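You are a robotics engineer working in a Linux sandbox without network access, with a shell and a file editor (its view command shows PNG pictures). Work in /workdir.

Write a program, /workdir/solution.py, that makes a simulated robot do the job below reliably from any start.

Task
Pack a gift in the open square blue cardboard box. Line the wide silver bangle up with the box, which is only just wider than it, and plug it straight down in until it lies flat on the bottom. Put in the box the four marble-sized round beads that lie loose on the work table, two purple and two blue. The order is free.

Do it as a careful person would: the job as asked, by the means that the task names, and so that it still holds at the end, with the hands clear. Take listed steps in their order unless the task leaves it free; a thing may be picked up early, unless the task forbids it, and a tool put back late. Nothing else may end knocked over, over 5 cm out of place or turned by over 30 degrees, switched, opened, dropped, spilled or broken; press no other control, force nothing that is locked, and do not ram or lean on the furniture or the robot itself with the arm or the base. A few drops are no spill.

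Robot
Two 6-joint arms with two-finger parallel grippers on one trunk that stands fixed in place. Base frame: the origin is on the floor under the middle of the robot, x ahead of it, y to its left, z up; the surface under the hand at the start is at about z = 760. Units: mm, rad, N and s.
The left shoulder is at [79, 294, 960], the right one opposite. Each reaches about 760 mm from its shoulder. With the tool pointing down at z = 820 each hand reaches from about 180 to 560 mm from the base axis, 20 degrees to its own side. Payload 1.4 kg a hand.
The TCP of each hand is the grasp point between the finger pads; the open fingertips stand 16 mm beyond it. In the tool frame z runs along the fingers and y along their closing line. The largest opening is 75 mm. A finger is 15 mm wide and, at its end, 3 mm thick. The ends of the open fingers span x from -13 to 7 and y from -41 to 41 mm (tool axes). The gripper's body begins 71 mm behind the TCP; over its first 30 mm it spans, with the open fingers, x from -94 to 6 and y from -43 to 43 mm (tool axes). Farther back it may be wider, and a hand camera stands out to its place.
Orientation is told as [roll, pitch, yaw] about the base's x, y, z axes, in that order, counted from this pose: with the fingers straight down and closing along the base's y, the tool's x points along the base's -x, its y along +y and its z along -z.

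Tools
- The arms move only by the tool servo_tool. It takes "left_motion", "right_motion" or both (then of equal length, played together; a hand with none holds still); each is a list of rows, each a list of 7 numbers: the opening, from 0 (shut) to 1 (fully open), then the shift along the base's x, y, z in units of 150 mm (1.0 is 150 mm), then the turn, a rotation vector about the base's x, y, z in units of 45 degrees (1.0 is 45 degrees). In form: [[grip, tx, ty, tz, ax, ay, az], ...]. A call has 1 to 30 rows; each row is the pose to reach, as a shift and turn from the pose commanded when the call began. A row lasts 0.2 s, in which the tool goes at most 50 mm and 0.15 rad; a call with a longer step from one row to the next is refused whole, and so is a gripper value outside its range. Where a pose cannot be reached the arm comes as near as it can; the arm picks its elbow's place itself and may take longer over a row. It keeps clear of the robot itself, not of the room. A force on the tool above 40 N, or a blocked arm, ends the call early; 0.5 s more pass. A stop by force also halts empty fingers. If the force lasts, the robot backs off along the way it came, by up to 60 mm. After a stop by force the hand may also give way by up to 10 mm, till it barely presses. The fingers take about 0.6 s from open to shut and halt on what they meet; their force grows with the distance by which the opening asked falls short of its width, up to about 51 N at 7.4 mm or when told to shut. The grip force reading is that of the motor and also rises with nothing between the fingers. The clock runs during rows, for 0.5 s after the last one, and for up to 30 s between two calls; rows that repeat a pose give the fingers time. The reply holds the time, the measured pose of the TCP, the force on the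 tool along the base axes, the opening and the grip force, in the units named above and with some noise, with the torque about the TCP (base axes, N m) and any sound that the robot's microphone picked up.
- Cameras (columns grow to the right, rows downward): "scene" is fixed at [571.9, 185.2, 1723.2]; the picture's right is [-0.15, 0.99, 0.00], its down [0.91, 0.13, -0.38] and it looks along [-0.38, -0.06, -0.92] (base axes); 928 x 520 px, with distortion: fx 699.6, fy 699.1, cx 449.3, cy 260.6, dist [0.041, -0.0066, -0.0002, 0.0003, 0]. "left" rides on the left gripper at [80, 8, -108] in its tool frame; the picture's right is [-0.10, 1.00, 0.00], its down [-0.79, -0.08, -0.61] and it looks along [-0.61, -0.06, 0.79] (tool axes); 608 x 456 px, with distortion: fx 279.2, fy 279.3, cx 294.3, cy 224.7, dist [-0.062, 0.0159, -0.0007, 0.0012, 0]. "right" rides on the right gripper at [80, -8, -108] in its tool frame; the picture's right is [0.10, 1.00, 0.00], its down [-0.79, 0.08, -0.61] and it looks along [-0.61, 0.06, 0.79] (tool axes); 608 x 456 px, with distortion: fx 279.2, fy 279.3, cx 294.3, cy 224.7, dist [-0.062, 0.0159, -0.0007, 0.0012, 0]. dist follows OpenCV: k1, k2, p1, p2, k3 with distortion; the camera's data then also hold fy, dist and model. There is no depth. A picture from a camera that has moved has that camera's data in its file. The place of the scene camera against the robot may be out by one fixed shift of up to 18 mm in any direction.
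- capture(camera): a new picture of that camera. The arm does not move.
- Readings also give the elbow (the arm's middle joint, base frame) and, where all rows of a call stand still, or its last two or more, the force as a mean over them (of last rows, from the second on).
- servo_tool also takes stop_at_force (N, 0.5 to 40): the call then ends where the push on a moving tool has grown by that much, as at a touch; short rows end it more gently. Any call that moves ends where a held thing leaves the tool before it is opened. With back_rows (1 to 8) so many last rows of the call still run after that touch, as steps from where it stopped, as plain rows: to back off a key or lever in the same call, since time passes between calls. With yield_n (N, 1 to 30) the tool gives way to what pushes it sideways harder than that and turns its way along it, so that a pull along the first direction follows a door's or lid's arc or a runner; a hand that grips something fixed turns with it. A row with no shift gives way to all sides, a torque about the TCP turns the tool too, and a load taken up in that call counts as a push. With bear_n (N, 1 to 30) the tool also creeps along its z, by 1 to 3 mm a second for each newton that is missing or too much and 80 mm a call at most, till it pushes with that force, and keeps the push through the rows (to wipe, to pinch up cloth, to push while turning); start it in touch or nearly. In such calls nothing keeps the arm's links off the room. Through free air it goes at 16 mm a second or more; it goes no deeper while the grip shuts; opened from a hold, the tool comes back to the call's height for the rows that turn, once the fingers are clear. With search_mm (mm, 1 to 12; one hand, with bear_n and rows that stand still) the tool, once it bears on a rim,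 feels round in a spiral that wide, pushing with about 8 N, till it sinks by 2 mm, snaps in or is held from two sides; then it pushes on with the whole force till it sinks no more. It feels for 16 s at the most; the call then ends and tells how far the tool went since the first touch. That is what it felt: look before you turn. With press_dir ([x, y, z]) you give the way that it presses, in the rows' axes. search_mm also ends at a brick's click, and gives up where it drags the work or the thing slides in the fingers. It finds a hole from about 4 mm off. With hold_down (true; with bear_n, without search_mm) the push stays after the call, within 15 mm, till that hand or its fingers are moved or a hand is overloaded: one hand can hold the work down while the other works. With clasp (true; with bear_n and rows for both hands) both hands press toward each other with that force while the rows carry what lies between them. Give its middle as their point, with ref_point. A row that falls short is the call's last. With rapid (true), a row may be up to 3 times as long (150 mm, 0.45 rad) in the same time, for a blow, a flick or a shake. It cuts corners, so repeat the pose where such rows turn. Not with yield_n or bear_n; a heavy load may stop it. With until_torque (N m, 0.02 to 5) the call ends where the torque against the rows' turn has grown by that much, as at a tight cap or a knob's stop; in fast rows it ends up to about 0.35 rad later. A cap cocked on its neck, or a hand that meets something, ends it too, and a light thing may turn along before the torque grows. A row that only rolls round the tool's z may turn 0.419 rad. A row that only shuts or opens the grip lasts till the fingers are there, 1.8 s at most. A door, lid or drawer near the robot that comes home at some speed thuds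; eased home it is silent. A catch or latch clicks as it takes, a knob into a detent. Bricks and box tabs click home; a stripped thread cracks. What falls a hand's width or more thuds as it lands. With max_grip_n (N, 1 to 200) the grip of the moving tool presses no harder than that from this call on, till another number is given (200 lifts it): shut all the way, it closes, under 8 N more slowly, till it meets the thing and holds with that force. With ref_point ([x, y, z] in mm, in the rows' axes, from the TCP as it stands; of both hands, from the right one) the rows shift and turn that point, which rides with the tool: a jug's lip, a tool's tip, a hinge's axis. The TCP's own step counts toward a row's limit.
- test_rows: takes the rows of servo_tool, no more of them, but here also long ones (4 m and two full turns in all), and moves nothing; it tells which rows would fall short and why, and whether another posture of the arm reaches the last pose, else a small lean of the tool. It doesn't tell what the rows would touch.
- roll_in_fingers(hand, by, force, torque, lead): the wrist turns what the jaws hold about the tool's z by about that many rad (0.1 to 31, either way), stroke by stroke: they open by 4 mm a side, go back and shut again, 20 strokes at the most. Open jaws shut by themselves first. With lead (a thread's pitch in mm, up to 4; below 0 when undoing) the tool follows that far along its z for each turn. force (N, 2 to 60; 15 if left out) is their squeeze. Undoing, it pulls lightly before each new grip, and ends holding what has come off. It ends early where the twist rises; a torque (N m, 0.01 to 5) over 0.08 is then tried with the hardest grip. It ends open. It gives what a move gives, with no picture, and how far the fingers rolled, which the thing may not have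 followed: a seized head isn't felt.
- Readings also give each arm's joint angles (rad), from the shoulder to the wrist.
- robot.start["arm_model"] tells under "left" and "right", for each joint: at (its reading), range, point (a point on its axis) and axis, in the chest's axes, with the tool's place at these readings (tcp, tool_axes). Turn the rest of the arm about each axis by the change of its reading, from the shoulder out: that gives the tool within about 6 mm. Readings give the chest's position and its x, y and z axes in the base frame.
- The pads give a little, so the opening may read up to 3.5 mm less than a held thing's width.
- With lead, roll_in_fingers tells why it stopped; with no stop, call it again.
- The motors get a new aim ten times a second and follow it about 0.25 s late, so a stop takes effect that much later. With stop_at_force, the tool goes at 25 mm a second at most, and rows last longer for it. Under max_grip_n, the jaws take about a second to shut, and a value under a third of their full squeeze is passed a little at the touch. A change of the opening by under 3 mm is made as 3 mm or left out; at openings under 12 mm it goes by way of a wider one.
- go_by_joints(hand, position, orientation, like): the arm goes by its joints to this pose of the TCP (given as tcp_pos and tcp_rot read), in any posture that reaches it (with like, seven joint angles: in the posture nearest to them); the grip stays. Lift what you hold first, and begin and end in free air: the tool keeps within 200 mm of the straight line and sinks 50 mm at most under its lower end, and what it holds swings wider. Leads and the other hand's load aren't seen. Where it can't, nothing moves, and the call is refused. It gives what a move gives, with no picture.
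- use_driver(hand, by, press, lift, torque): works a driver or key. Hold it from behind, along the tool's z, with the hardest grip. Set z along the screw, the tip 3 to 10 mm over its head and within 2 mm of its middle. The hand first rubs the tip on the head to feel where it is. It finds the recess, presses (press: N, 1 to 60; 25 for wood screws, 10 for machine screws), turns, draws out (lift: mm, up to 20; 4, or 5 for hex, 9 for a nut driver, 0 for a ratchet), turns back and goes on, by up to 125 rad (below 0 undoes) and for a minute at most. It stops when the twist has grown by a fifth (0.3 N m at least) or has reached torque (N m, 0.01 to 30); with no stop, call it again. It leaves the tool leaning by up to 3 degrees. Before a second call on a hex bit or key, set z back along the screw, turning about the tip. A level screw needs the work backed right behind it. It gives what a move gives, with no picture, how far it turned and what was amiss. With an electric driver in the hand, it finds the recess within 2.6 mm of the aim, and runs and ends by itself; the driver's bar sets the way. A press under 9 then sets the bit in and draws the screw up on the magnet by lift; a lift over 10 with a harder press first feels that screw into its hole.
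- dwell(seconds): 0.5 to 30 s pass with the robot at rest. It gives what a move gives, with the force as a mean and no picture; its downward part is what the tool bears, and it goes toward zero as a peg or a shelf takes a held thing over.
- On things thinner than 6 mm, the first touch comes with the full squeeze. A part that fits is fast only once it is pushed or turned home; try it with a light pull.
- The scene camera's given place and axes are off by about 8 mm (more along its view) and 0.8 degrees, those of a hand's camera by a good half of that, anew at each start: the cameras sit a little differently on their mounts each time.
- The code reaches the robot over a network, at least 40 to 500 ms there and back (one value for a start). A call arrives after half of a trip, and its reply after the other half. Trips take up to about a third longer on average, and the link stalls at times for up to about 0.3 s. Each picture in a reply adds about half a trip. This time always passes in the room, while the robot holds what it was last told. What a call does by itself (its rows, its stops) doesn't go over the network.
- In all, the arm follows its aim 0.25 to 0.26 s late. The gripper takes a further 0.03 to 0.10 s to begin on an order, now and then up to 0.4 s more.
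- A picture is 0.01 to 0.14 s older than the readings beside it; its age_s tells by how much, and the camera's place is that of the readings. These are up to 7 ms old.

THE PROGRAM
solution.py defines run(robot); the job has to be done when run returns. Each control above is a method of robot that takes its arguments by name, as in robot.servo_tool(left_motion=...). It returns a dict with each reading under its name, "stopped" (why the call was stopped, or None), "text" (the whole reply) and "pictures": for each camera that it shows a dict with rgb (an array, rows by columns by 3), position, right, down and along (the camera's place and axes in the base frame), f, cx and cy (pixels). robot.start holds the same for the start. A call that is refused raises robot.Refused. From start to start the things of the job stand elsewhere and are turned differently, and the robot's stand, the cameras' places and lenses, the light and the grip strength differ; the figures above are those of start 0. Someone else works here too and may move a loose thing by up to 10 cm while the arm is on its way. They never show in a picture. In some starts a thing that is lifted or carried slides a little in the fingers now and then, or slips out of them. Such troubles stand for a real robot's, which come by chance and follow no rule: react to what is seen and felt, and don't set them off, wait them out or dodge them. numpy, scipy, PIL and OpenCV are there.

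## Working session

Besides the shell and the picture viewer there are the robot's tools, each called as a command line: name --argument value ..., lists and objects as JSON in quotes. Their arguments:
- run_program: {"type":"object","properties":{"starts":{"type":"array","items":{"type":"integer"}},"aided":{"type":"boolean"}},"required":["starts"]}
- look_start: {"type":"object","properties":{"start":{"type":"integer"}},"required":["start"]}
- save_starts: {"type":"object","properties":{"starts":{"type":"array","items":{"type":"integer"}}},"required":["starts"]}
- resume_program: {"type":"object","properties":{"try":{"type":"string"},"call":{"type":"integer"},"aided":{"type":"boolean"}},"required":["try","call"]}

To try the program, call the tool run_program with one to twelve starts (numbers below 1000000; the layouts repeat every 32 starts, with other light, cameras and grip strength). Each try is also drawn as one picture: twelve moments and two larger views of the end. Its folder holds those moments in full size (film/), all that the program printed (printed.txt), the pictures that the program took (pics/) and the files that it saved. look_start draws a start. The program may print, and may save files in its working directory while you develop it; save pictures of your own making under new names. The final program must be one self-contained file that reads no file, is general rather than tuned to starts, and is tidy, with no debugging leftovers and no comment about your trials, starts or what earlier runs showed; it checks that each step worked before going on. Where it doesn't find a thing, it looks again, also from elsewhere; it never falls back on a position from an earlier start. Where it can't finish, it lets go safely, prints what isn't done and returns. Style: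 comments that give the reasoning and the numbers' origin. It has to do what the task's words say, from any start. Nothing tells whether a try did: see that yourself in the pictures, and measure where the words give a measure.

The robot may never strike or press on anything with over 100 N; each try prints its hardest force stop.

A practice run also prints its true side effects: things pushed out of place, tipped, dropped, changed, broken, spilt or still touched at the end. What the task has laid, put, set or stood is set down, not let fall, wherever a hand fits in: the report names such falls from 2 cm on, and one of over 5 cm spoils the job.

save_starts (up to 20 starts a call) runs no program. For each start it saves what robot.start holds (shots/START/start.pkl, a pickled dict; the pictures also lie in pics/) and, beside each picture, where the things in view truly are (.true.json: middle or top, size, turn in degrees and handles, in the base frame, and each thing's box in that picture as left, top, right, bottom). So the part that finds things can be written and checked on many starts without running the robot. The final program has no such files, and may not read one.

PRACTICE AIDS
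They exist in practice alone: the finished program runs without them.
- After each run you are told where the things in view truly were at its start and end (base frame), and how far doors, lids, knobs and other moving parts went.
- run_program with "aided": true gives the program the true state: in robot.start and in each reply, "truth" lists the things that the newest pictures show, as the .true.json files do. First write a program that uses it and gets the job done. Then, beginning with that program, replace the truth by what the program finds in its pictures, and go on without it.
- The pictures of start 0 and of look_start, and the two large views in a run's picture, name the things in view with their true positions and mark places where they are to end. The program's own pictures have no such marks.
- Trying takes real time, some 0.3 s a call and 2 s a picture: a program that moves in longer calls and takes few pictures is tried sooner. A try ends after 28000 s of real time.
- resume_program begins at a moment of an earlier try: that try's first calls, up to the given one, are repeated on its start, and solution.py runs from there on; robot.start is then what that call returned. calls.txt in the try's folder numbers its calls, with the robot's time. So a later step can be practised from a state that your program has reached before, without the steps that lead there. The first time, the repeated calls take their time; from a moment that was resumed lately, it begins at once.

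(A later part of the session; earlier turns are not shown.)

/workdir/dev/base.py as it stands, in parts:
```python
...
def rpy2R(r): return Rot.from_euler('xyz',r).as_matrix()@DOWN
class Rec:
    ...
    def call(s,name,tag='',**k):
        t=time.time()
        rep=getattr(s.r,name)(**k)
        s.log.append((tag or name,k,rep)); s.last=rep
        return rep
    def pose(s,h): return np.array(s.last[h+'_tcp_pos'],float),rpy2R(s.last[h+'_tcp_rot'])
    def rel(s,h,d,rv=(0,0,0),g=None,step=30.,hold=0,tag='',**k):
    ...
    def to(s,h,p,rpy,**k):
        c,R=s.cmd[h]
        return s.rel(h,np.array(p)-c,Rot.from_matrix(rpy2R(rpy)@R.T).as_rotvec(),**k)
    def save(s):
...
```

```bash
cd /workdir; ls runs/002_start0 runs/002_start0/pics | head -40; cut -c1-1500 runs/002_start0/printed.txt; head -5 runs/002_start0/calls.txt | cut -c1-300
```

```text
runs/002_start0:
calls.txt
film
film.png
log.pkl
pics
printed.txt
solution.py

runs/002_start0/pics:
000_left.json
000_left.png
000_right.json
000_right.png
000_scene.json
000_scene.png
003_left.json
003_left.png
/workdir/runs/002_start0 ['Refused', 'start']
           t=2.4 r cmd [ 300. -300.  980.] err [ 1.3 -0.6 -0.7] rot [-0.3  0.1 -0.2] F [-0.7, 1.0, -0.6] w 75.0 0.0  []
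t: 2.4
left_tcp_pos: [333.8, 211.0, 977.4]
left_tcp_rot: [0.007, -0.003, -0.002]
left_force: [-0.4, -0.4, -0.9]
left_ft_torque: [0.03, 0.01, 0.03]
left_width: 75.0
left_grasp_force: 0.1
left_joint angles: [0.278, 0.22, 0.0, 1.59, 1.33, 1.58, 0.276]
left_elbow: [135.1, 279.0, 1217.9]
right_tcp_pos: [301.3, -300.6, 979.3]
right_tcp_rot: [-0.005, 0.002, -0.004]
right_force: [-0.7, 1.0, -0.6]
right_ft_torque: [-0.06, -0.03, -0.05]
right_width: 75.0
right_grasp_force: 0.0
right_joint angles: [0.002, 0.052, 0.0, 1.775, 1.316, 1.576, 0.005]
right_elbow: [93.9, -300.0, 1223.9]
right joints allow a turn about the tool's z of: [2.094, -2.094]
chest position: [0.2, -0.1, 960.1]
chest axes: [[1.0, 0.0, 0.0], [0.0, 1.0, 0.0], [0.0, 0.0, 1.0]]
dict_keys(['stopped', 'text', 't', 'left_tcp_pos', 'left_tcp_rot', 'left_force', 'left_ft_torque', 'left_width', 'left_grasp_force', 'left_joint angles', 'left_elbow', 'right_tcp_pos', 'right_tcp_rot', 'right_force', 'right_ft_torque', 'right_width', 'right_grasp_force', 'right_joint angles', 'right_elbow', "right joints allow a turn about the tool's z of", 'chest position', 'chest axes', 'truth', 'pictures'])
a          t=3.9 l cmd [340. 120. 900.] err [0.4 1.5 4.8] rot [-0.1 -0.6 -0.3] F [0.3, 0.6, 1.4] w 75.0 0.1  []
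taken
dict_keys(['stopped', 'text', 'taken', 'truth', 'pictures'])
g.5        t=5.7 l cmd [340. 120. 900.] err [0.7 1.2 4.5] rot [-0.1 -0.6 -0. ] F [-1.2, 0.6, -0.1] w 38.0 0.0  []
g0         t=7.5 l cmd [340. 120. 900.] err [0.7 1.2 4.5] rot [-0.1 -0.5 -0. ] F [-1.5, 0.1, 0.8] w 0.0 39.0  []
g1         t=9.3 l cmd [340. 120. 900.] err [0.7 1.2 4.5] rot [-0.1 -0.5 -0. ] F [-0.9, -0.2, 0.0] w 75.0 0.0  []
small      t=10.2 l cmd [342. 120. 900.] err [-1.5  1.8  2.1] rot [ 0.1 -0.2  0.1] F [-4.5, 2.1, -0.8] w 75.0 0.0  []
small      t=11.1 l cmd [344. 120. 900.] err [-1.   0.7  2.3] rot [ 0.  -0.3  0.1] F [-3.5, 2.0, -0.1] w 75.0 0.1  []
small      t=12.0 l cmd [346. 120. 900.] err [-1.6  0.8  1.4] rot [-0.  -0.3  0. ] F [-4.3, 2.3, -0.8] w 75.0 0.1  []
small      t=12.9 l cmd [348. 120. 900.] err [-1.5  0.   1.4] rot [-0.1 -0.4 -0. ] F [-4.0, 1.7, -1.4] w 75.0 0.1  []
small      t=13.8 l cmd [346. 120. 900.] err [ 0.4 -0.4  1.5] rot [-0.1 -0.5 -0. ] F [-0.3, -1.0, 0.2] w 75.0 0.0  []
small      t=14.7 l cmd [344. 120. 900.] err [0.9 0.5 0.4] rot [ 0.1 -0.2  0. ] F [2.1, -1.4, 0.5] w 75.0 0.0  []
small      t=15.6 l cmd [342. 120. 900.] err [ 0.6  1.4 -1.7] rot [ 0.2  0.1 -0.1] F [4.4, -3.1, 1.1] w 75.0 0.0  []
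small      t=16.5 l cmd [340. 120. 900.] err [ 0.5  1.9 -3. ] rot [ 0.4  0.4 -0.1] F [6.1, -3.0, 0.5] w 75.0 0.1  []
small      t=17.4 l cmd [340. 122. 900.] err [ 0.3  0.5 -2.9] rot [ 0.4  0.4 -0. ] F [3.6, -2.5, 0.5] w 75.0 0.0  []
small      t=18.3 l cmd [340. 124. 900.] err [ 0.  -0.4 -2.9] rot [ 0.4  0.4 -0. ] F [3.5, -3.5, -0.7] w 75.0 0.0  []
small      t=19.2 l cmd [340. 126. 900.] err [ 0.  -0.2 -2.3] rot [ 0.4  0.4 -0. ] F [3.4, -2.0, 0.4] w 75.0 0.2  []
small      t=20.1 l cmd [340. 128. 900.] err [-0.8 -0.6 -2.5] rot [ 0.4  0.4 -0. ] F [2.9, -3.7, 1.1] w 75.0 0.1  []
small      t=21.0 l cmd [340. 126. 900.] err [-1.   1.  -2.5] rot [ 0.4  0.4 -0. ] F [2.2, -2.1, 0.3] w 75.0 0.1  []
small      t=21.9 l cmd [340. 124. 900.] err [-1.5  2.2 -2.8] rot [ 0.4  0.4 -0.2] F [0.3, -0.7, -0.6] w 75.0 0.1  []
small      t=22.9 l cmd [340. 122. 900.] err [-1.8  3.8 -2.8] rot [ 0.4  0.4 -0.2] F [-1.5, 2.0, -0.8] w 75.0 0.1  []
small      t=23.7 l cmd [340. 120. 900.] err [-1.3  3.9 -1.7] rot [ 0.3  0.2 -0.2] F [-0.9, 1.8, -1.3] w 75.0 0.1  []
small      t=24.6 l cmd [340. 120. 902.] err [-0.2  3.1 -1.4] rot [ 0.2 -0.  -0.2] F [-1.3, 2.5, -1.4] w 75.0 0.1  []
small      t=25.5 l cmd [340. 120. 904.] err [ 0.2  3.3 -2.3] rot [ 0.2 -0.  -0.2] F [-2.7, 2.9, -1.8] w 75.0 0.1  []
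small      t=26.4 l cmd [340. 120. 906.] err [ 0.2  3.1 -3. ] rot [ 0.2  0.1 -0.2] F [-1.6, 2.9, -0.9] w 75.0 0.1  []
small      t=27.3 l cmd [340. 120. 908.] err [-1.   2.9 -4. ] rot [ 0.3  0.3 -0.2] F [-1.1, 1.7, -1.7] w 75.0 0.0  []
small      t=28.2 l cmd [340. 120. 906.] err [-0.7  2.7 -2.1] rot [ 0.3  0.2 -0.2] F [2.2, -1.7, 0.5] w 75.0 0.1  []
small      t=29.1 l cmd [340. 120. 904.] err [-0.5  2.5 -0.4] rot [ 0.3  0.2 -0.1] F [-2.8, 2.0, -1.4] w 75.0 0.0  []
small      t=30.0 l cmd [340. 120. 902.] err [1.1 2.  1.3] rot [ 0.1 -0.2 -0.1] F [4.4, -1.9, 1.5] w 75.0 0.1  []
small      t=30.9 l cmd [340. 120. 900.] err [1.1 1.3 1.9] rot [-0.  -0.3 -0.1] F [2.1, 0.2, 0.8] w 75.0 0.0  []
{'stopped': None, 'text': 'left hand would fall short: row 1, 2 (row 1: joint 4 at its end (1 is at the shoulder); short by 10.0 mm and 0.0 rad; no clear posture reaches the last pose from here)', 'left hand would fall short': 'row 1, 2 (row 1: joint 4 at its end (1 is at the shoulder); short by 10.0 mm and 0.0 rad; no clear posture reaches the last pose from here)', 'truth': [{'name': 'silver bangle', 'centre': [436.0, 153.0, 769.0], 'size': [71.0, 71.0, 18.0], 'yaw': 56.0, 'tilt': 0, 'foot_top_z': [760.0, 778.0]}, {'name': 'gift box', 'centre': [299.0, 93.0, 773.0], 'size': [80.0, 80.0, 26.0], 'yaw': -158.0, 'tilt': 0, 'foot_top_z': [760.0, 786.0]}, {'name': 'large amethyst bead', 'centre': [273.0, -19.0, 768.0], 'size': [16.0, 16.0, 16.0], 'yaw': 113.0, 'tilt': 0, 'foot_top_z': [760.0, 776.0]}, {'name': 'large amethyst bead', 'centre': [311.0, 436.0, 768.0], 'size': [16.0, 16.0, 16.0], 'yaw': -63.0, 'tilt': 0, 'foot_top_z': [760.0, 776.0]}, {'name': 'large lapis bead', 'centre': [455.0, -203.0, 768.0], 'size': [16.0, 16.0, 16.0], 'yaw': 22.0, 'tilt': 0, 'foot_top_z': [760.0, 776.0]},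 {'name': 'large lapis bead', 'centre': [425.0, -38.0, 768.0], 'size': [16.0, 16.0, 16.0], 'yaw': -152.0, 'tilt': 0, 'foot_top_z': [760.0, 776.0]}, {'name': 'chain-nose pliers', 'centre': [580.0, 147.0, 764.0], 'size': [138.0, 22.0, 9.0], 'yaw': -90.0, 'tilt': 0, 'foot_top_z': [760.0, 769.0]}, {'name': 'peacock pendant', 'centre': [588.0, 47.0, 766.0], 'size': [22.0, 38.0, 11.0], 'yaw': -90.0, 
1 2.4 s servo_tool
2 3.9 s servo_tool
3 4.1 s capture
4 5.7 s servo_tool
5 7.5 s servo_tool
```

```bash
cd /workdir; python3 - <<'E'
import re
s=open('dev/base.py').read()
s=s.replace("""        s.log.append((tag or name,k,rep)); s.last=rep
        return rep""","""        if name=='capture': rep={**s.last,**rep}
        s.log.append((tag or name,k,rep)); s.last=rep
        return rep
    def cap(s,c,tag=''): return s.call('capture',tag or 'cap',camera=c)""")
open('dev/base.py','w').write(s)
E
cat > dev/e2.py <<'E'
def run(robot):
    s=Rec(robot)
    T=robot.start['truth']
    get=lambda n:[np.array(t['centre']) for t in T if t['name']==n]
    box=get('gift box')[0]; ring=get('silver bangle')[0]
    beads=get('large amethyst bead')+get('large lapis bead')
    try:
        s.to('right',[300,-330,980],[0,0,0])
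        h='left'
        for z in (900,850,815):
            s.to(h,[box[0],box[1],z],[0,0,0],tag='box'); s.cap(h,'box')
        for g in (0.75,0.5,0.25,0.0,1.0):
            s.rel(h,[0,0,0],g=g,tag='g'); s.cap(h,f'g{g}')
        for rpy in ([0,0,.6],[0,0,-.6],[0,-.3,0],[0,.3,0],[.3,0,0],[-.3,0,0]):
            s.to(h,[box[0],box[1],860],rpy,tag='boxr'); s.cap(h,'boxr')
        for z in (880,840,810):
            s.to(h,[ring[0],ring[1],z],[0,0,0],tag='ring'); s.cap(h,'ring')
        s.cap('scene')
        b=max(beads,key=lambda b:b[1])
        s.to(h,[ring[0],ring[1],880],[0,0,0])
        for z in (880,840,810):
            s.to(h,[b[0],b[1],z],[0,0,0],g=0.6,tag='bead'); s.cap(h,'bead')
        s.to(h,[b[0]+50,b[1],810],[0,0,0],g=0.0,tag='free'); s.cap(h,'free')
        rep=s.rel(h,[0,0,-55],step=3,stop_at_force=6,tag='touch'); s.cap(h,'touch'); print(rep['text'])
        s.rel(h,[0,0,0],hold=3,tag='hold')
        s.rel(h,[0,0,10],tag='up')
        s.rel(h,[0,0,40],tag='up')
        rep=s.rel(h,[0,0,-65],step=5,stop_at_force=10,tag='touch'); s.cap(h,'touch'); print(rep['text'])
        s.rel(h,[0,0,80],tag='up')
        s.cap('scene')
    finally:
        s.save()
E
cat dev/base.py dev/e2.py > solution.py
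```

```text
(no output)
```

run_program --starts '[4]' --aided true

```text
start 4: the program ran to its end; ended at 60 s after 54 calls; force stops 0; side effects: none; picture: runs/003_start4/film.png
truly, at the start (base frame, mm): silver bangle middle [415.0, 219.0, 769.0], turned -154.0 degrees; gift box middle [400.0, 99.0, 773.0], turned -13.0 degrees; large amethyst bead middle [444.0, -73.0, 768.0], turned 154.0 degrees; large amethyst bead middle [374.0, 376.0, 768.0], turned 71.0 degrees; large lapis bead middle [326.0, -343.0, 768.0], turned -115.0 degrees; large lapis bead middle [351.0, -215.0, 768.0], turned 129.0 degrees; chain-nose pliers middle [630.0, 147.0, 764.0], turned -90.0 degrees; peacock pendant middle [638.0, 47.0, 766.0], turned -90.0 degrees; round pendant blank middle [616.0, -32.0, 761.0], turned -90.0 degrees; chain-nose pliers handle middle [666.0, 155.0, 764.0], turned to -0.0 degrees (shut 17.0, open 0.0); stone bead link middle [659.0, 63.0, 764.0], turned 90.0 degrees; stone bead link middle [659.0, 32.0, 764.0], turned -90.0 degrees; wire-wrapped silk bead middle [683.0, 84.0, 765.0], turned -128.0 degrees; round-nose pliers handle middle [639.0, -215.0, 764.0], turned to -0.0 degrees (shut 17.0, open 0.0)
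truly, at the end (base frame, mm): silver bangle middle [415.0, 219.0, 769.0], turned -154.0 degrees; gift box middle [400.0, 99.0, 773.0], turned -13.0 degrees; large amethyst bead middle [444.0, -73.0, 768.0], turned 154.0 degrees; large amethyst bead middle [374.0, 376.0, 768.0], turned 71.0 degrees; large lapis bead middle [326.0, -343.0, 768.0], turned -115.0 degrees; large lapis bead middle [351.0, -215.0, 768.0], turned 129.0 degrees; flat-nose pliers middle [657.0, 373.0, 764.0], turned -18.0 degrees; flat-nose pliers handle middle [660.0, 408.0, 764.0], turned to -0.0 degrees (shut 17.0, open 0.0); steel bench block middle [640.0, 570.0, 769.0], turned -84.0 degrees; chain-nose pliers middle [630.0, 147.0, 764.0], turned -90.0 degrees; copper disc middle [615.0, 635.0, 761.0], turned -90.0 degrees; chain-nose pliers handle middle [666.0, 155.0, 764.0], turned to -0.0 degrees (shut 17.0, open 0.0); copper disc middle [655.0, 650.0, 761.0], turned -90.0 degrees; howlite bead middle [610.0, -305.0, 764.0], turned 4.0 degrees; wire-wrapped silk bead middle [683.0, 84.0, 765.0], turned -128.0 degrees; stone bead link middle [659.0, 63.0, 764.0], turned 90.0 degrees
truly, parts that move: chain-nose pliers handle turns from 17 (shut) to 0 (open) degrees: -0 at the start, -0 to -0 on the way, -0 at the end; round-nose pliers handle turns from 17 (shut) to 0 (open) degrees: -0 at the start, -0 to -0 on the way, -0 at the end; flat-nose pliers handle turns from 17 (shut) to 0 (open) degrees: -0 at the start, -0 to -0 on the way, -0 at the end
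 cmd [424. 376. 755.] err [ 2.6  2.3 21.2] rot [ 0.1 -0.5  0. ] F [0.0, 1.1, 0.4] w 0.0 44.2 stopped in row 17 (left hand): the force on the tool changed by as much as was asked; the commanded pose now lies on the row's line, as far along as the tool got []
t: 50.3
left_tcp_pos: [426.6, 378.3, 776.2]
left_tcp_rot: [0.002, -0.009, 0.0]
left_force: [0.0, 1.1, 0.4]
left_ft_torque: [0.03, 0.02, -0.03]
left_width: 0.0
left_grasp_force: 44.2
left_joint angles: [-0.188, 0.763, 0.0, 1.607, 0.763, 1.571, -0.188]
left_elbow: [258.9, 337.9, 1151.2]
right_tcp_pos: [297.0, -330.1, 979.7]
right_tcp_rot: [-0.005, -0.004, 0.0]
right_force: [0.0, 0.8, -0.5]
right_ft_torque: [-0.05, 0.0, -0.01]
right_width: 75.0
right_grasp_force: 0.0
right_joint angles: [-0.103, 0.037, 0.0, 1.789, 1.312, 1.576, -0.103]
right_elbow: [89.0, -303.1, 1224.0]
left joints allow a turn about the tool's z of: [1.92, -2.269]
chest position: [-0.1, 0.0, 960.1]
chest axes: [[1.0, 0.0, 0.0], [0.0, 1.0, 0.0], [0.0, 0.0, 1.0]]
stopped in row 17 (left hand): the force on the tool changed by as much as was asked; the commanded pose now lies on the row's line, as far along as the tool got
hold       t=52.4 l cmd [424. 376. 755.] err [ 2.6  2.3 21.2] rot [ 0.1 -0.5  0. ] F [-0.4, 0.7, 0.0] w 0.0 44.2  []
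up         t=53.4 l cmd [424. 376. 765.] err [-1.1  2.1 12.7] rot [-0.1  0.4  0. ] F [0.4, 0.1, -2.3] w 0.0 43.8  []
up         t=54.6 l cmd [424. 376. 805.] err [ 0.1  2.6 13.3] rot [-0.1  0.2  0.1] F [-0.7, 0.2, -1.9] w 0.0 44.0  []
touch      t=58.0 l cmd [424. 376. 740.] err [ 6.9  3.2 35.2] rot [ 0.2 -1.3  0. ] F [-1.8, 0.5, 7.0] w 0.0 43.6  []
t: 58.0
left_tcp_pos: [430.9, 379.2, 775.2]
left_tcp_rot: [0.004, -0.023, 0.0]
left_force: [-1.8, 0.5, 7.0]
left_ft_torque: [-0.05, 0.02, -0.01]
left_width: 0.0
left_grasp_force: 43.6
left_joint angles: [-0.188, 0.766, 0.0, 1.604, 0.749, 1.571, -0.188]
left_elbow: [259.1, 338.0, 1149.9]
right_tcp_pos: [297.0, -330.1, 979.7]
right_tcp_rot: [-0.005, -0.002, 0.0]
right_force: [-0.3, -0.2, -1.0]
right_ft_torque: [-0.02, 0.02, -0.02]
right_width: 75.0
right_grasp_force: 0.1
right_joint angles: [-0.103, 0.037, 0.0, 1.789, 1.312, 1.576, -0.103]
right_elbow: [89.0, -303.1, 1224.0]
left joints allow a turn about the tool's z of: [1.92, -2.269]
chest position: [-0.2, 0.0, 960.1]
chest axes: [[1.0, 0.0, 0.0001], [0.0, 1.0, 0.0001], [-0.0001, -0.0001, 1.0]]
up         t=59.8 l cmd [424. 376. 820.] err [ 2.3  3.2 13.9] rot [-0.   0.   0.1] F [-1.0, 0.3, -1.9] w 0.0 43.8  []
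```

```bash
cd /workdir; grep cmd runs/003_start4/printed.txt | cut -c1-170; cat > dev/lg.py <<'E'
import pickle,cv2,numpy as np,glob
def rundir(n): return sorted(glob.glob(f'/workdir/runs/{int(n):03d}_*'))[0]
def load(n):
    L=pickle.load(open(rundir(n)+'/log.pkl','rb'))
    for tag,k,rep in L:
        for c,p in rep['pictures'].items(): p['rgb']=cv2.imdecode(p['png'],1)
    return L
def sheet(ims,cols,path='/workdir/dev/v.png',labels=None):
    ims=[np.ascontiguousarray(i).copy() for i in ims]
    if labels:
        for i,l in zip(ims,labels): cv2.putText(i,str(l),(4,16),0,0.55,(0,255,255),1,cv2.LINE_AA)
    while len(ims)%cols: ims.append(np.zeros_like(ims[0]))
    cv2.imwrite(path,np.vstack([np.hstack(ims[i:i+cols]) for i in range(0,len(ims),cols)]))
E
cd dev; python3 - <<'E'
from lg import *
L=load(3)
P=[(i,t,r['pictures']['left']['rgb'][:,:,::-1]) for i,(t,k,r) in enumerate(L) if 'left' in r['pictures'] and i>0]
print([(i,t) for i,t,_ in P])
sel=[P[j] for j in (1,2,4,6,14,15,16,19,21)]
sheet([p[2] for p in sel],3,labels=[f'{p[0]} {p[1]}' for p in sel])
E
```

```text
           t=2.5 r cmd [ 300. -330.  980.] err [-3.2 -0.1 -0.4] rot [-0.2 -0.1 -0. ] F [-5.3, 1.7, -2.2] w 75.0 0.0  []
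box        t=4.3 l cmd [400.  99. 900.] err [-2.3 -1.3  2.4] rot [-0.2  0.  -0.1] F [-8.0, 4.0, -1.6] w 75.0 0.1  []
box        t=6.0 l cmd [400.  99. 850.] err [ 1.3 -3.3  5.4] rot [-0.5 -0.4 -0.1] F [-3.0, 0.0, 2.9] w 75.0 0.0  []
box        t=7.9 l cmd [400.  99. 815.] err [ 3.4 -4.7  5.8] rot [-0.5 -0.4 -0.1] F [-0.1, -0.1, 1.5] w 75.0 0.0  []
g          t=9.5 l cmd [400.  99. 815.] err [ 3.3 -4.7  5.9] rot [-0.5 -0.4 -0.1] F [0.6, -0.6, 2.4] w 55.9 0.1  []
g          t=11.1 l cmd [400.  99. 815.] err [ 3.3 -4.7  5.9] rot [-0.5 -0.4 -0.1] F [-0.2, -0.4, 1.2] w 37.9 0.1  []
g          t=12.8 l cmd [400.  99. 815.] err [ 3.3 -4.7  5.9] rot [-0.5 -0.4 -0.1] F [-0.2, -0.7, 1.1] w 19.1 0.0  []
g          t=14.5 l cmd [400.  99. 815.] err [ 3.3 -4.7  5.9] rot [-0.5 -0.4 -0.1] F [0.2, -0.5, 0.5] w 0.0 45.6  []
g          t=16.4 l cmd [400.  99. 815.] err [ 3.3 -4.7  5.9] rot [-0.5 -0.4 -0.1] F [-0.4, -1.3, 1.6] w 74.7 0.0  []
boxr       t=18.6 l cmd [400.  99. 860.] err [ 0.9 -1.8 -4.4] rot [ 0.   0.4 -0.7] F [4.1, -1.6, -1.1] w 74.7 0.0  []
boxr       t=21.9 l cmd [400.  99. 860.] err [1.7 0.6 1.9] rot [-0.2 -0.4  0.5] F [5.0, -2.0, -0.7] w 74.7 0.1  []
boxr       t=24.3 l cmd [400.  99. 860.] err [ 0.   1.8 -3.5] rot [0.2 0.7 0.2] F [5.7, -2.3, -0.3] w 74.7 0.0  []
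boxr       t=26.6 l cmd [400.  99. 860.] err [-0.8 -0.4  2.4] rot [-0.1 -0.7 -0.3] F [-9.5, 3.5, -0.5] w 74.7 0.1  []
boxr       t=28.7 l cmd [400.  99. 860.] err [-0.9  0.7 -5. ] rot [-0.   1.2  0.2] F [6.6, -4.3, -0.3] w 74.7 0.1  []
boxr       t=31.1 l cmd [400.  99. 860.] err [-1.5 -0.1 -4.2] rot [0.7 0.6 0.1] F [5.9, -2.6, -1.4] w 74.7 0.1  []
ring       t=33.4 l cmd [415. 219. 880.] err [-1.9 -2.7 -6.1] rot [-0.1  1.1  0.2] F [-3.4, -0.3, -2.7] w 74.7 0.0  []
ring       t=35.0 l cmd [415. 219. 840.] err [ 2.7 -2.2  6.3] rot [-0.5 -0.7  0.2] F [-0.3, 0.0, 1.7] w 74.7 0.1  []
ring       t=36.5 l cmd [415. 219. 810.] err [ 2.5 -2.6  5. ] rot [-0.4 -0.4  0.2] F [0.5, -0.7, 2.1] w 74.7 0.1  []
           t=38.8 l cmd [415. 219. 880.] err [-2.4 -0.8 -4.6] rot [-0.2  0.9  0.2] F [-0.2, -0.4, -2.7] w 74.7 0.1  []
bead       t=40.8 l cmd [374. 376. 880.] err [-2.5 -2.9 -2.4] rot [-0.2  0.7  0.2] F [-0.1, -1.5, -1.6] w 44.7 0.0  []
bead       t=42.5 l cmd [374. 376. 840.] err [ 2.2 -1.5  5. ] rot [ 0.1 -0.6  0.1] F [-0.9, 0.8, 3.0] w 44.7 0.0  []
bead       t=43.9 l cmd [374. 376. 810.] err [ 0.4 -0.4  5.2] rot [ 0.1 -0.4  0.1] F [1.4, -1.9, 0.3] w 44.7 0.0  []
free       t=45.6 l cmd [424. 376. 810.] err [-1.3  2.8  3.6] rot [ 0.1 -0.5  0. ] F [-7.7, -0.3, 0.7] w 0.0 44.5  []
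touch      t=50.3 l cmd [424. 376. 755.] err [ 2.6  2.3 21.2] rot [ 0.1 -0.5  0. ] F [0.0, 1.1, 0.4] w 0.0 44.2 stopped in row 17 (left hand): the force on the tool chang
hold       t=52.4 l cmd [424. 376. 755.] err [ 2.6  2.3 21.2] rot [ 0.1 -0.5  0. ] F [-0.4, 0.7, 0.0] w 0.0 44.2  []
up         t=53.4 l cmd [424. 376. 765.] err [-1.1  2.1 12.7] rot [-0.1  0.4  0. ] F [0.4, 0.1, -2.3] w 0.0 43.8  []
up         t=54.6 l cmd [424. 376. 805.] err [ 0.1  2.6 13.3] rot [-0.1  0.2  0.1] F [-0.7, 0.2, -1.9] w 0.0 44.0  []
touch      t=58.0 l cmd [424. 376. 740.] err [ 6.9  3.2 35.2] rot [ 0.2 -1.3  0. ] F [-1.8, 0.5, 7.0] w 0.0 43.6  []
up         t=59.8 l cmd [424. 376. 820.] err [ 2.3  3.2 13.9] rot [-0.   0.   0.1] F [-1.0, 0.3, -1.9] w 0.0 43.8  []
[(3, 'box'), (5, 'box'), (7, 'box'), (9, 'g0.75'), (11, 'g0.5'), (13, 'g0.25'), (15, 'g0.0'), (17, 'g1.0'), (19, 'boxr'), (21, 'boxr'), (23, 'boxr'), (25, 'boxr'), (27, 'boxr'), (29, 'boxr'), (31, 'ring'), (33, 'ring'), (35, 'ring'), (39, 'bead'), (41, 'bead'), (43, 'bead'), (45, 'free'), (47, 'touch'), (52, 'touch')]
```

View /workdir/dev/v.png

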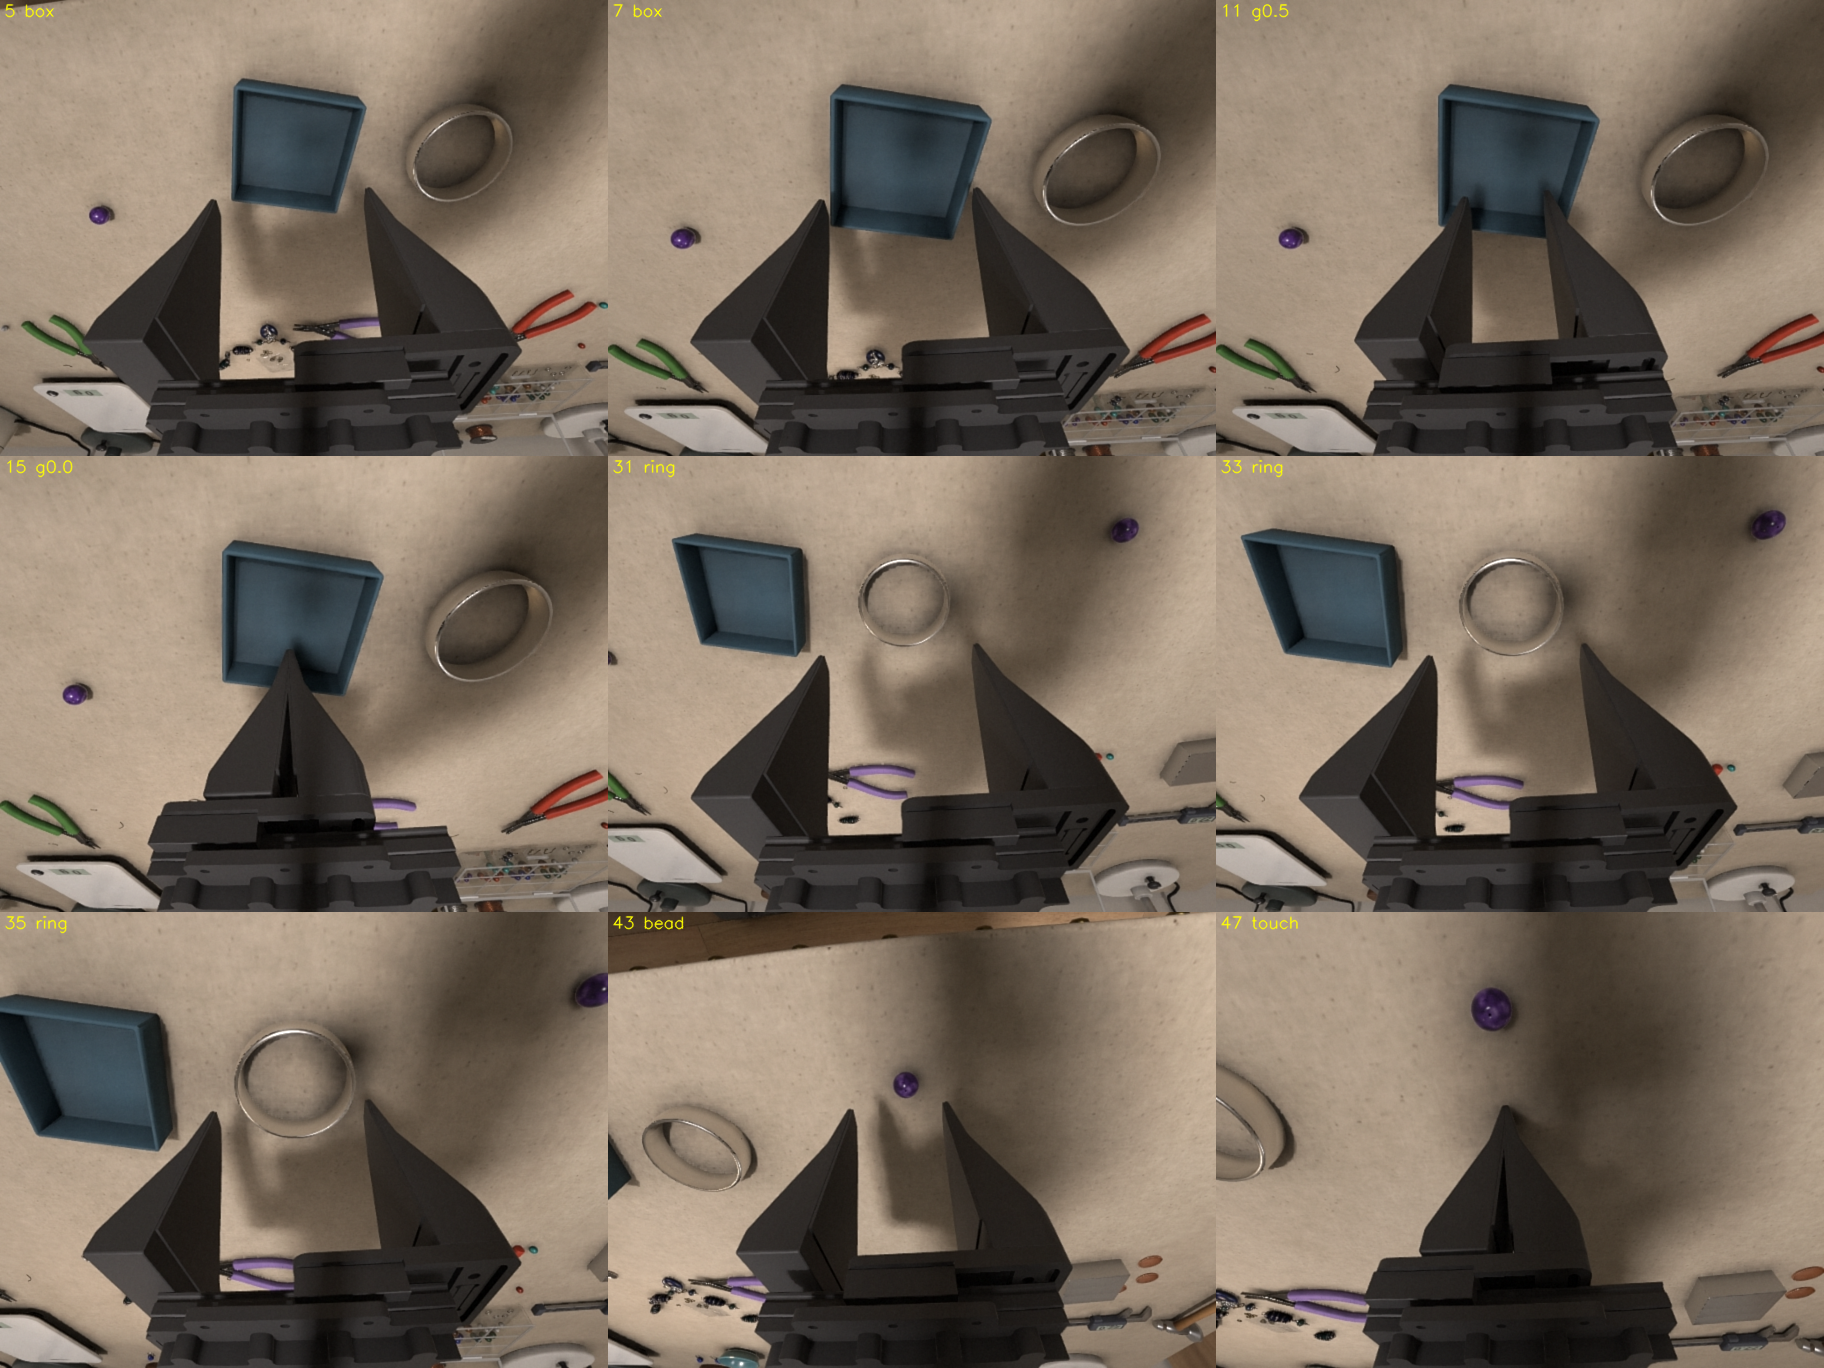

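```bash
cd /workdir/dev; python3 - <<'E'
from lg import *
L=load(3)
g=lambda i:L[i][2]['pictures']['left']['rgb'][:,:,::-1]
z=lambda im,x,y,w,h,s:cv2.resize(im[y:y+h,x:x+w],None,fx=s,fy=s,interpolation=cv2.INTER_CUBIC)
sheet([z(g(7),200,70,200,180,3),z(g(35),200,80,200,180,3),z(g(7),400,80,200,180,3),z(g(43),240,150,100,90,6),z(g(47),240,130,100,90,6),z(g(47),230,55,100,90,6)],3)
E
```

```text
(no output)
```

View /workdir/dev/v.png

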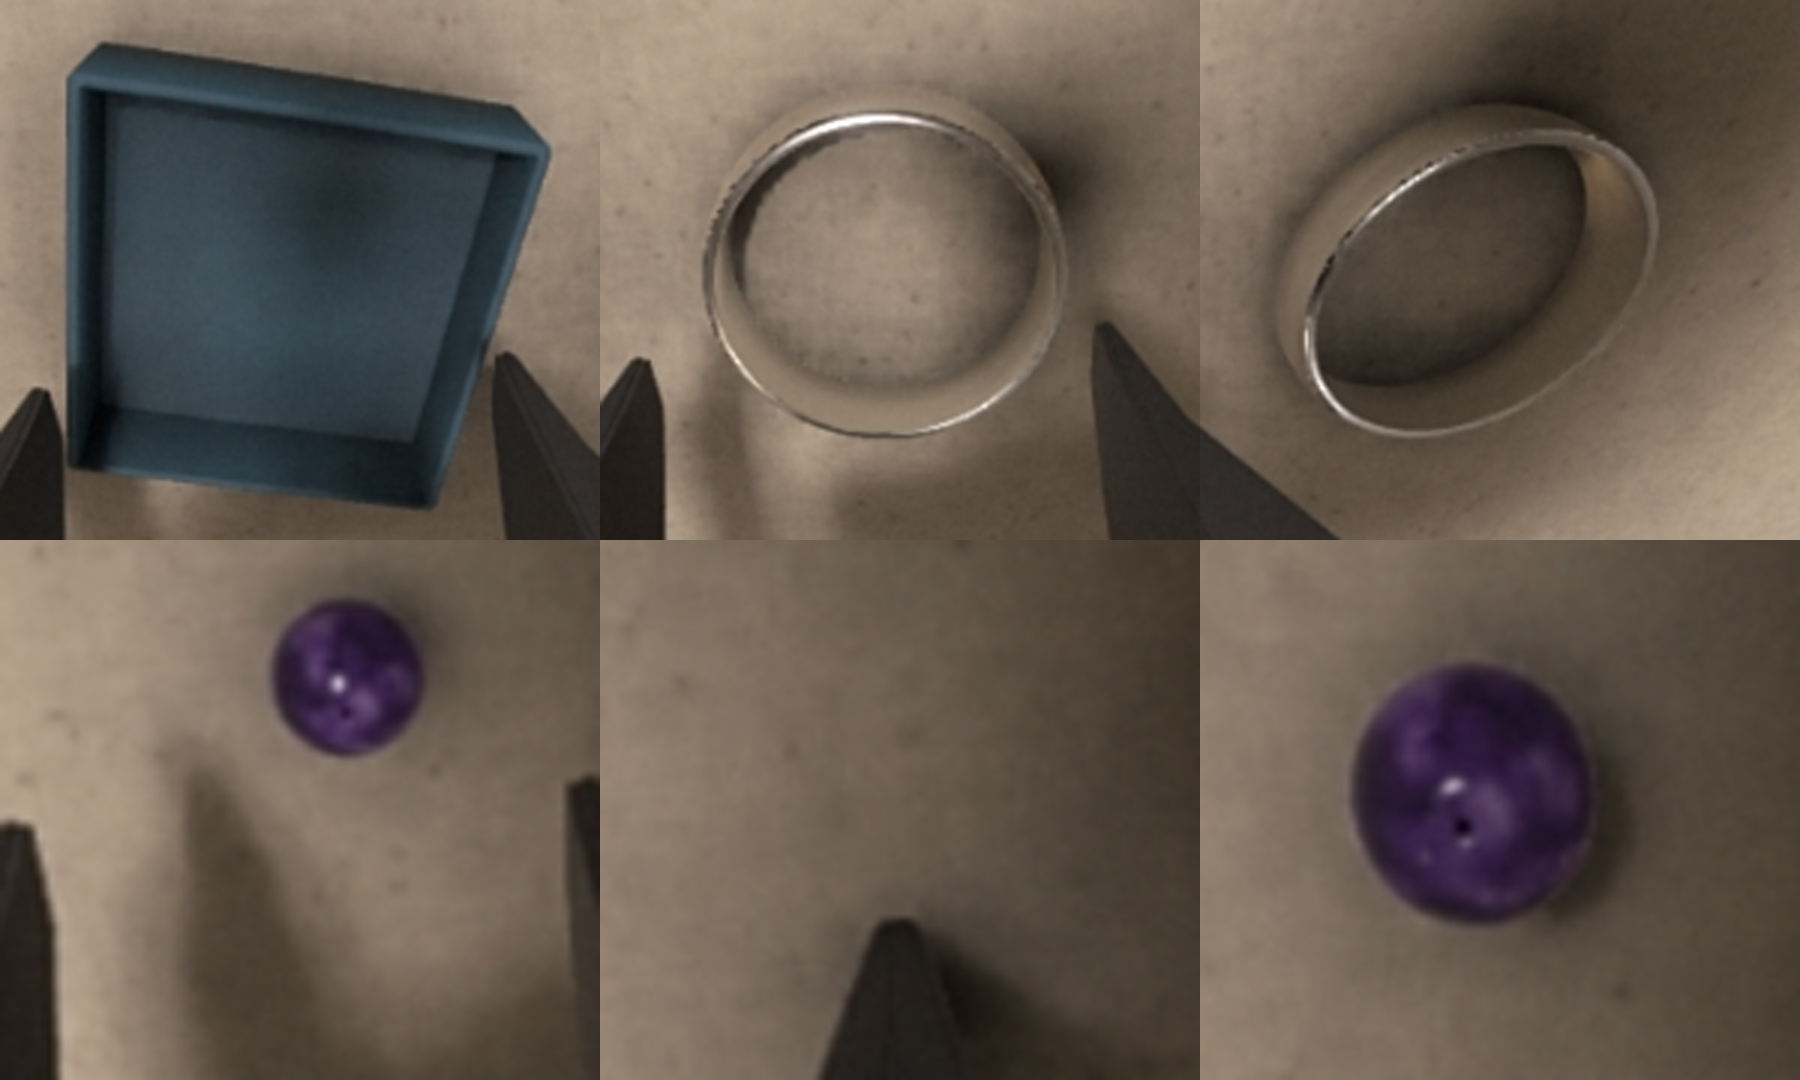

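```bash
cd /workdir/dev; cat > vis0.py <<'E'
import numpy as np, cv2
from scipy.spatial.transform import Rotation as Rot
from scipy.optimize import least_squares
from scipy.ndimage import map_coordinates
def rv2R(v): return cv2.Rodrigues(np.asarray(v,float))[0]
def R2rv(R): return Rot.from_matrix(R).as_rotvec()
def ortho(M):
    u,_,v=np.linalg.svd(M); return u@v
class View:
    def __init__(s,p):
        s.rgb=p['rgb']; s.img=p['rgb'].astype(np.float32)
        s.pos=np.array(p['position'],float); s.R=ortho(np.array([p['right'],p['down'],p['along']],float).T)
        s.f=np.array([p['f'],p.get('fy',p['f'])]); s.c=np.array([p['cx'],p['cy']]); s.k=np.array(p.get('dist',[0]*5),float)
        s.K=np.array([[s.f[0],0,s.c[0]],[0,s.f[1],s.c[1]],[0,0,1]])
    def pix(s,P):
        P=np.atleast_2d(P); x,y=P[:,0]/P[:,2],P[:,1]/P[:,2]; r=x*x+y*y; k1,k2,p1,p2,k3=s.k
        g=1+r*(k1+r*(k2+r*k3))
        return np.stack([x*g+2*p1*x*y+p2*(r+2*x*x),y*g+p1*(r+2*y*y)+2*p2*x*y],1)*s.f+s.c
    def ray(s,uv):
        q=cv2.undistortPointsIter(np.asarray(uv,float).reshape(-1,1,2),s.K,s.k,None,None,(3,30,1e-9))[:,0]
        return np.c_[q,np.ones(len(q))]
    def sample(s,uv,im=None):
        im=s.img if im is None else im
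        uv=np.asarray(uv,np.float32); sh=uv.shape[:-1]
        if im.ndim==2: return map_coordinates(im,[uv[...,1],uv[...,0]],order=1,mode='nearest')
        return np.stack([map_coordinates(im[...,c],[uv[...,1],uv[...,0]],order=1,mode='nearest') for c in range(3)],-1)
CORN=np.array([[x,y,z] for z in (0,26) for x,y in ((-40,-40),(40,-40),(40,40),(-40,40))],float)
def chroma(im):
    l=np.log(im+4); return l[...,2]-l[...,0], l[...,1]-l[...,0]
def box_edges(v,R,t,reach):
    C=CORN@R.T+t; n=C[:,:2]/C[:,2:]
    hull=cv2.convexHull(n.astype(np.float32),returnPoints=False)[:,0]
    P=[];N=[];mid=v.pix(C).mean(0)
    for a,b in zip(hull,np.roll(hull,-1)):
        pa,pb=v.pix(C[[a,b]]); L=np.linalg.norm(pb-pa)
        if L<8: continue
        w=np.linspace(3/L,1-3/L,max(2,int(L/2.5)))[:,None]
        Q=CORN[a]*(1-w)+CORN[b]*w; nn=np.array([pb[1]-pa[1],pa[0]-pb[0]])/L
        if nn@(pa-mid)<0: nn=-nn
        P.append(Q);N.append(np.tile(nn,(len(Q),1)))
    P=np.vstack(P);N=np.vstack(N); uv=v.pix(P@R.T+t)
    s=np.arange(-reach-3,reach+3.01,0.25)
    prof=v.sample(uv[:,None]+N[:,None]*s[None,:,None])
    u,w=chroma(prof); teal=(u>0.15)&(w>0.1)
    m=prof[...,2]-prof[...,0]
    out=[];keep=[]
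    for i in range(len(P)):
        d=m[i,:-8]-m[i,8:]; d=d[8:-8]
        j=int(np.argmax(d))+12
        a,b=prof[i,j-10:j-6].mean(0),prof[i,j+7:j+11].mean(0)
        ua,wa=chroma(a); ub,wb=chroma(b)
        if ua<0.12 or wa<0.08 or ub>-0.1 or not(3<uv[i,0]<v.img.shape[1]-4 and 3<uv[i,1]<v.img.shape[0]-4): continue
        al=(prof[i,j-8:j+9]-b)@(a-b)/((a-b)@(a-b))
        k=np.nonzero((al[:-1]>=.5)&(al[1:]<.5))[0]
        if len(k)!=1: continue
        k=k[0]; e=s[j-8+k]+0.25*(al[k]-.5)/(al[k]-al[k+1])
        out.append(uv[i]+N[i]*e); keep.append(i)
    return P[keep],N[keep],np.array(out)
def fit_box(v,R,t):
    for reach in (20,10,4,2,2):
        P,N,E=box_edges(v,R,t,reach)
        f=lambda x:((v.pix(P@(rv2R(x[:3])@R).T+t+x[3:])-E)*N).sum(1)
        r=least_squares(lambda x:np.r_[f(x),x[:3]*(30 if reach>5 else 0.1)],np.zeros(6),loss='soft_l1' if reach>5 else 'cauchy',f_scale=1. if reach>5 else .3,x_scale=[.01]*3+[1]*3)
        R=rv2R(r.x[:3])@R; t=t+r.x[3:]
    e=f(r.x) if 0 else r.fun[:-3]
    return R,t,len(P),np.median(np.abs(e))
E
cat > a1.py <<'E'
from lg import *; from vis0 import *; from base import rpy2R
import sys
np.set_printoptions(precision=1,suppress=True,linewidth=200)
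L=load(sys.argv[1])
T=L[0][2]['truth']; b=[t for t in T if t['name']=='gift box'][0]
Rb=rv2R([0,0,np.radians(b['yaw'])]); pb=np.array(b['centre'])-[0,0,13]
for i,(tag,k,rep) in enumerate(L):
  for h in ('left','right'):
    if h not in rep['pictures']: continue
    v=View(rep['pictures'][h])
    R=v.R.T@Rb; t=v.R.T@(pb-v.pos)
    uv=v.pix(t)[0]
    if not(40<uv[0]<570 and 40<uv[1]<330): continue
    try: R,t,n,e=fit_box(v,R,t)
    except Exception as ex: print(i,'fail',ex); continue
    Rc=Rb@R.T; pc=pb-Rc@t
    tcp=np.array(rep[h+'_tcp_pos']); Rt=rpy2R(rep[h+'_tcp_rot'])
    tcp_true=pc+Rc@v.R.T@(tcp-v.pos)
    print(i,h[0],tag,tcp,np.degrees(rep[h+'_tcp_rot']),'n',n,'e %.2f'%e,'drot',np.degrees(R2rv(Rc@v.R.T)),'dcam',pc-v.pos,'dtcp',tcp_true-tcp,'mount',Rt.T@(v.pos-tcp))
E
python3 a1.py 3
```

```text
0 l start [299.5 145.  977.6] [-0.5 -0.1 -0.1] n 96 e 0.07 drot [0.2 0.9 1.4] dcam [-0.8  4.8  1.5] dtcp [-2.3  7.1  0.3] mount [  79.6    7.8 -108.7]
0 r start [262.8 -75.5 977.6] [ 0.  -0.4  0.1] n 60 e 0.05 drot [-2.2  2.2  0.5] dcam [  5.5 -13.8  11.2] dtcp [  1.2 -17.3   7.9] mount [  79.8   -8.8 -108.5]
3 l box [397.7  97.7 902.4] [-0.2  0.  -0.1] n 152 e 0.10 drot [-0.   0.2  1.2] dcam [-1.6  4.5 -2.1] dtcp [-1.8  6.2 -2.4] mount [  79.2    7.6 -108.3]
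5 l box [401.3  95.7 855.4] [-0.5 -0.4 -0.1] n 187 e 0.12 drot [-0.2  0.1  1.2] dcam [-0.8  5.3 -2.7] dtcp [-0.8  6.6 -2.7] mount [  80.     7.3 -108.2]
7 l box [403.4  94.3 820.8] [-0.5 -0.4 -0.1] n 189 e 0.16 drot [0.3 0.2 1.3] dcam [ 0.4  3.2 -2.4] dtcp [ 0.2  5.6 -2.7] mount [  79.8    7.7 -108.2]
9 l g0.75 [403.3  94.3 820.9] [-0.5 -0.4 -0.1] n 167 e 0.14 drot [0.7 0.  1.4] dcam [-0.   2.1 -2.6] dtcp [ 0.1  5.3 -2.7] mount [  79.7    7.8 -108.1]
11 l g0.5 [403.3  94.3 820.9] [-0.5 -0.4 -0.1] n 169 e 0.13 drot [1.  0.  1.5] dcam [ 0.1  1.1 -2.7] dtcp [ 0.2  5.1 -2.9] mount [  79.7    7.8 -108.1]
13 l g0.25 [403.3  94.3 820.9] [-0.5 -0.4 -0.1] n 169 e 0.12 drot [-0.1  1.   1.3] dcam [ 2.5  4.2 -1.6] dtcp [ 0.9  5.9 -2.9] mount [  79.7    7.8 -108.1]
15 l g0.0 [403.3  94.3 820.9] [-0.5 -0.4 -0.1] n 178 e 0.16 drot [0.1 0.6 1.3] dcam [ 1.6  3.8 -1.9] dtcp [ 0.6  5.7 -2.8] mount [  79.7    7.8 -108.1]
17 l g1.0 [403.3  94.3 820.9] [-0.5 -0.4 -0.1] n 189 e 0.16 drot [0.3 0.2 1.3] dcam [ 0.5  3.2 -2.3] dtcp [ 0.3  5.6 -2.7] mount [  79.7    7.8 -108.1]
19 l boxr [400.9  97.2 855.6] [ 0.2  0.3 33.7] n 186 e 0.07 drot [0.6 0.8 1.2] dcam [ 1.4  2.5 -2.8] dtcp [-1.   5.2 -3.3] mount [  79.7    7.3 -108.3]
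21 l boxr [401.7  99.6 861.9] [  0.1  -0.4 -33.9] n 179 e 0.10 drot [0.5 1.2 1.6] dcam [ 3.6  4.  -0.4] dtcp [ 2.7  6.7 -2.2] mount [  79.5    7.7 -108.3]
23 l boxr [400.  100.8 856.5] [  0.2 -16.5   0.1] n 168 e 0.15 drot [0.2 0.1 1.5] dcam [ 0.   5.2 -4. ] dtcp [ 0.1  8.2 -4.2] mount [  79.8    7.5 -108.2]
25 l boxr [399.2  98.6 862.4] [-0.1 16.5 -0.3] n 168 e 0.10 drot [0.8 0.9 1.3] dcam [ 4.   1.1 -1.9] dtcp [ 2.1  3.9 -2.7] mount [  79.3    7.8 -108.5]
27 l boxr [399.1  99.7 855. ] [17.2  1.2  0.2] n 179 e 0.10 drot [-0.1  0.2  1.5] dcam [ 3.   6.3 -2.1] dtcp [ 1.9  8.2 -2.4] mount [  79.9    7.5 -108.4]
29 l boxr [398.5  98.9 855.8] [-16.5   0.6   0.1] n 169 e 0.12 drot [0.9 0.2 1.5] dcam [-2.1  0.1 -3.4] dtcp [-1.5  3.7 -4.1] mount [  79.8    7.5 -108. ]
31 l ring [413.1 216.3 873.9] [-0.1  1.1  0.2] n 133 e 0.07 drot [-0.6  1.7  1. ] dcam [ 4.3  4.7 -0.8] dtcp [ 1.2  5.  -2.9] mount [  79.7    7.5 -108.5]
33 l ring [417.7 216.8 846.3] [-0.5 -0.7  0.2] n 139 e 0.07 drot [-0.5  1.9  1. ] dcam [4.3 4.4 0.7] dtcp [ 0.8  4.9 -1.9] mount [  79.6    7.4 -108.4]
35 l ring [417.5 216.4 815. ] [-0.4 -0.4  0.2] n 113 e 0.06 drot [-0.3  1.7  1.1] dcam [3.3 4.  0.2] dtcp [ 0.2  4.9 -2.1] mount [  79.4    7.7 -108.6]
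```

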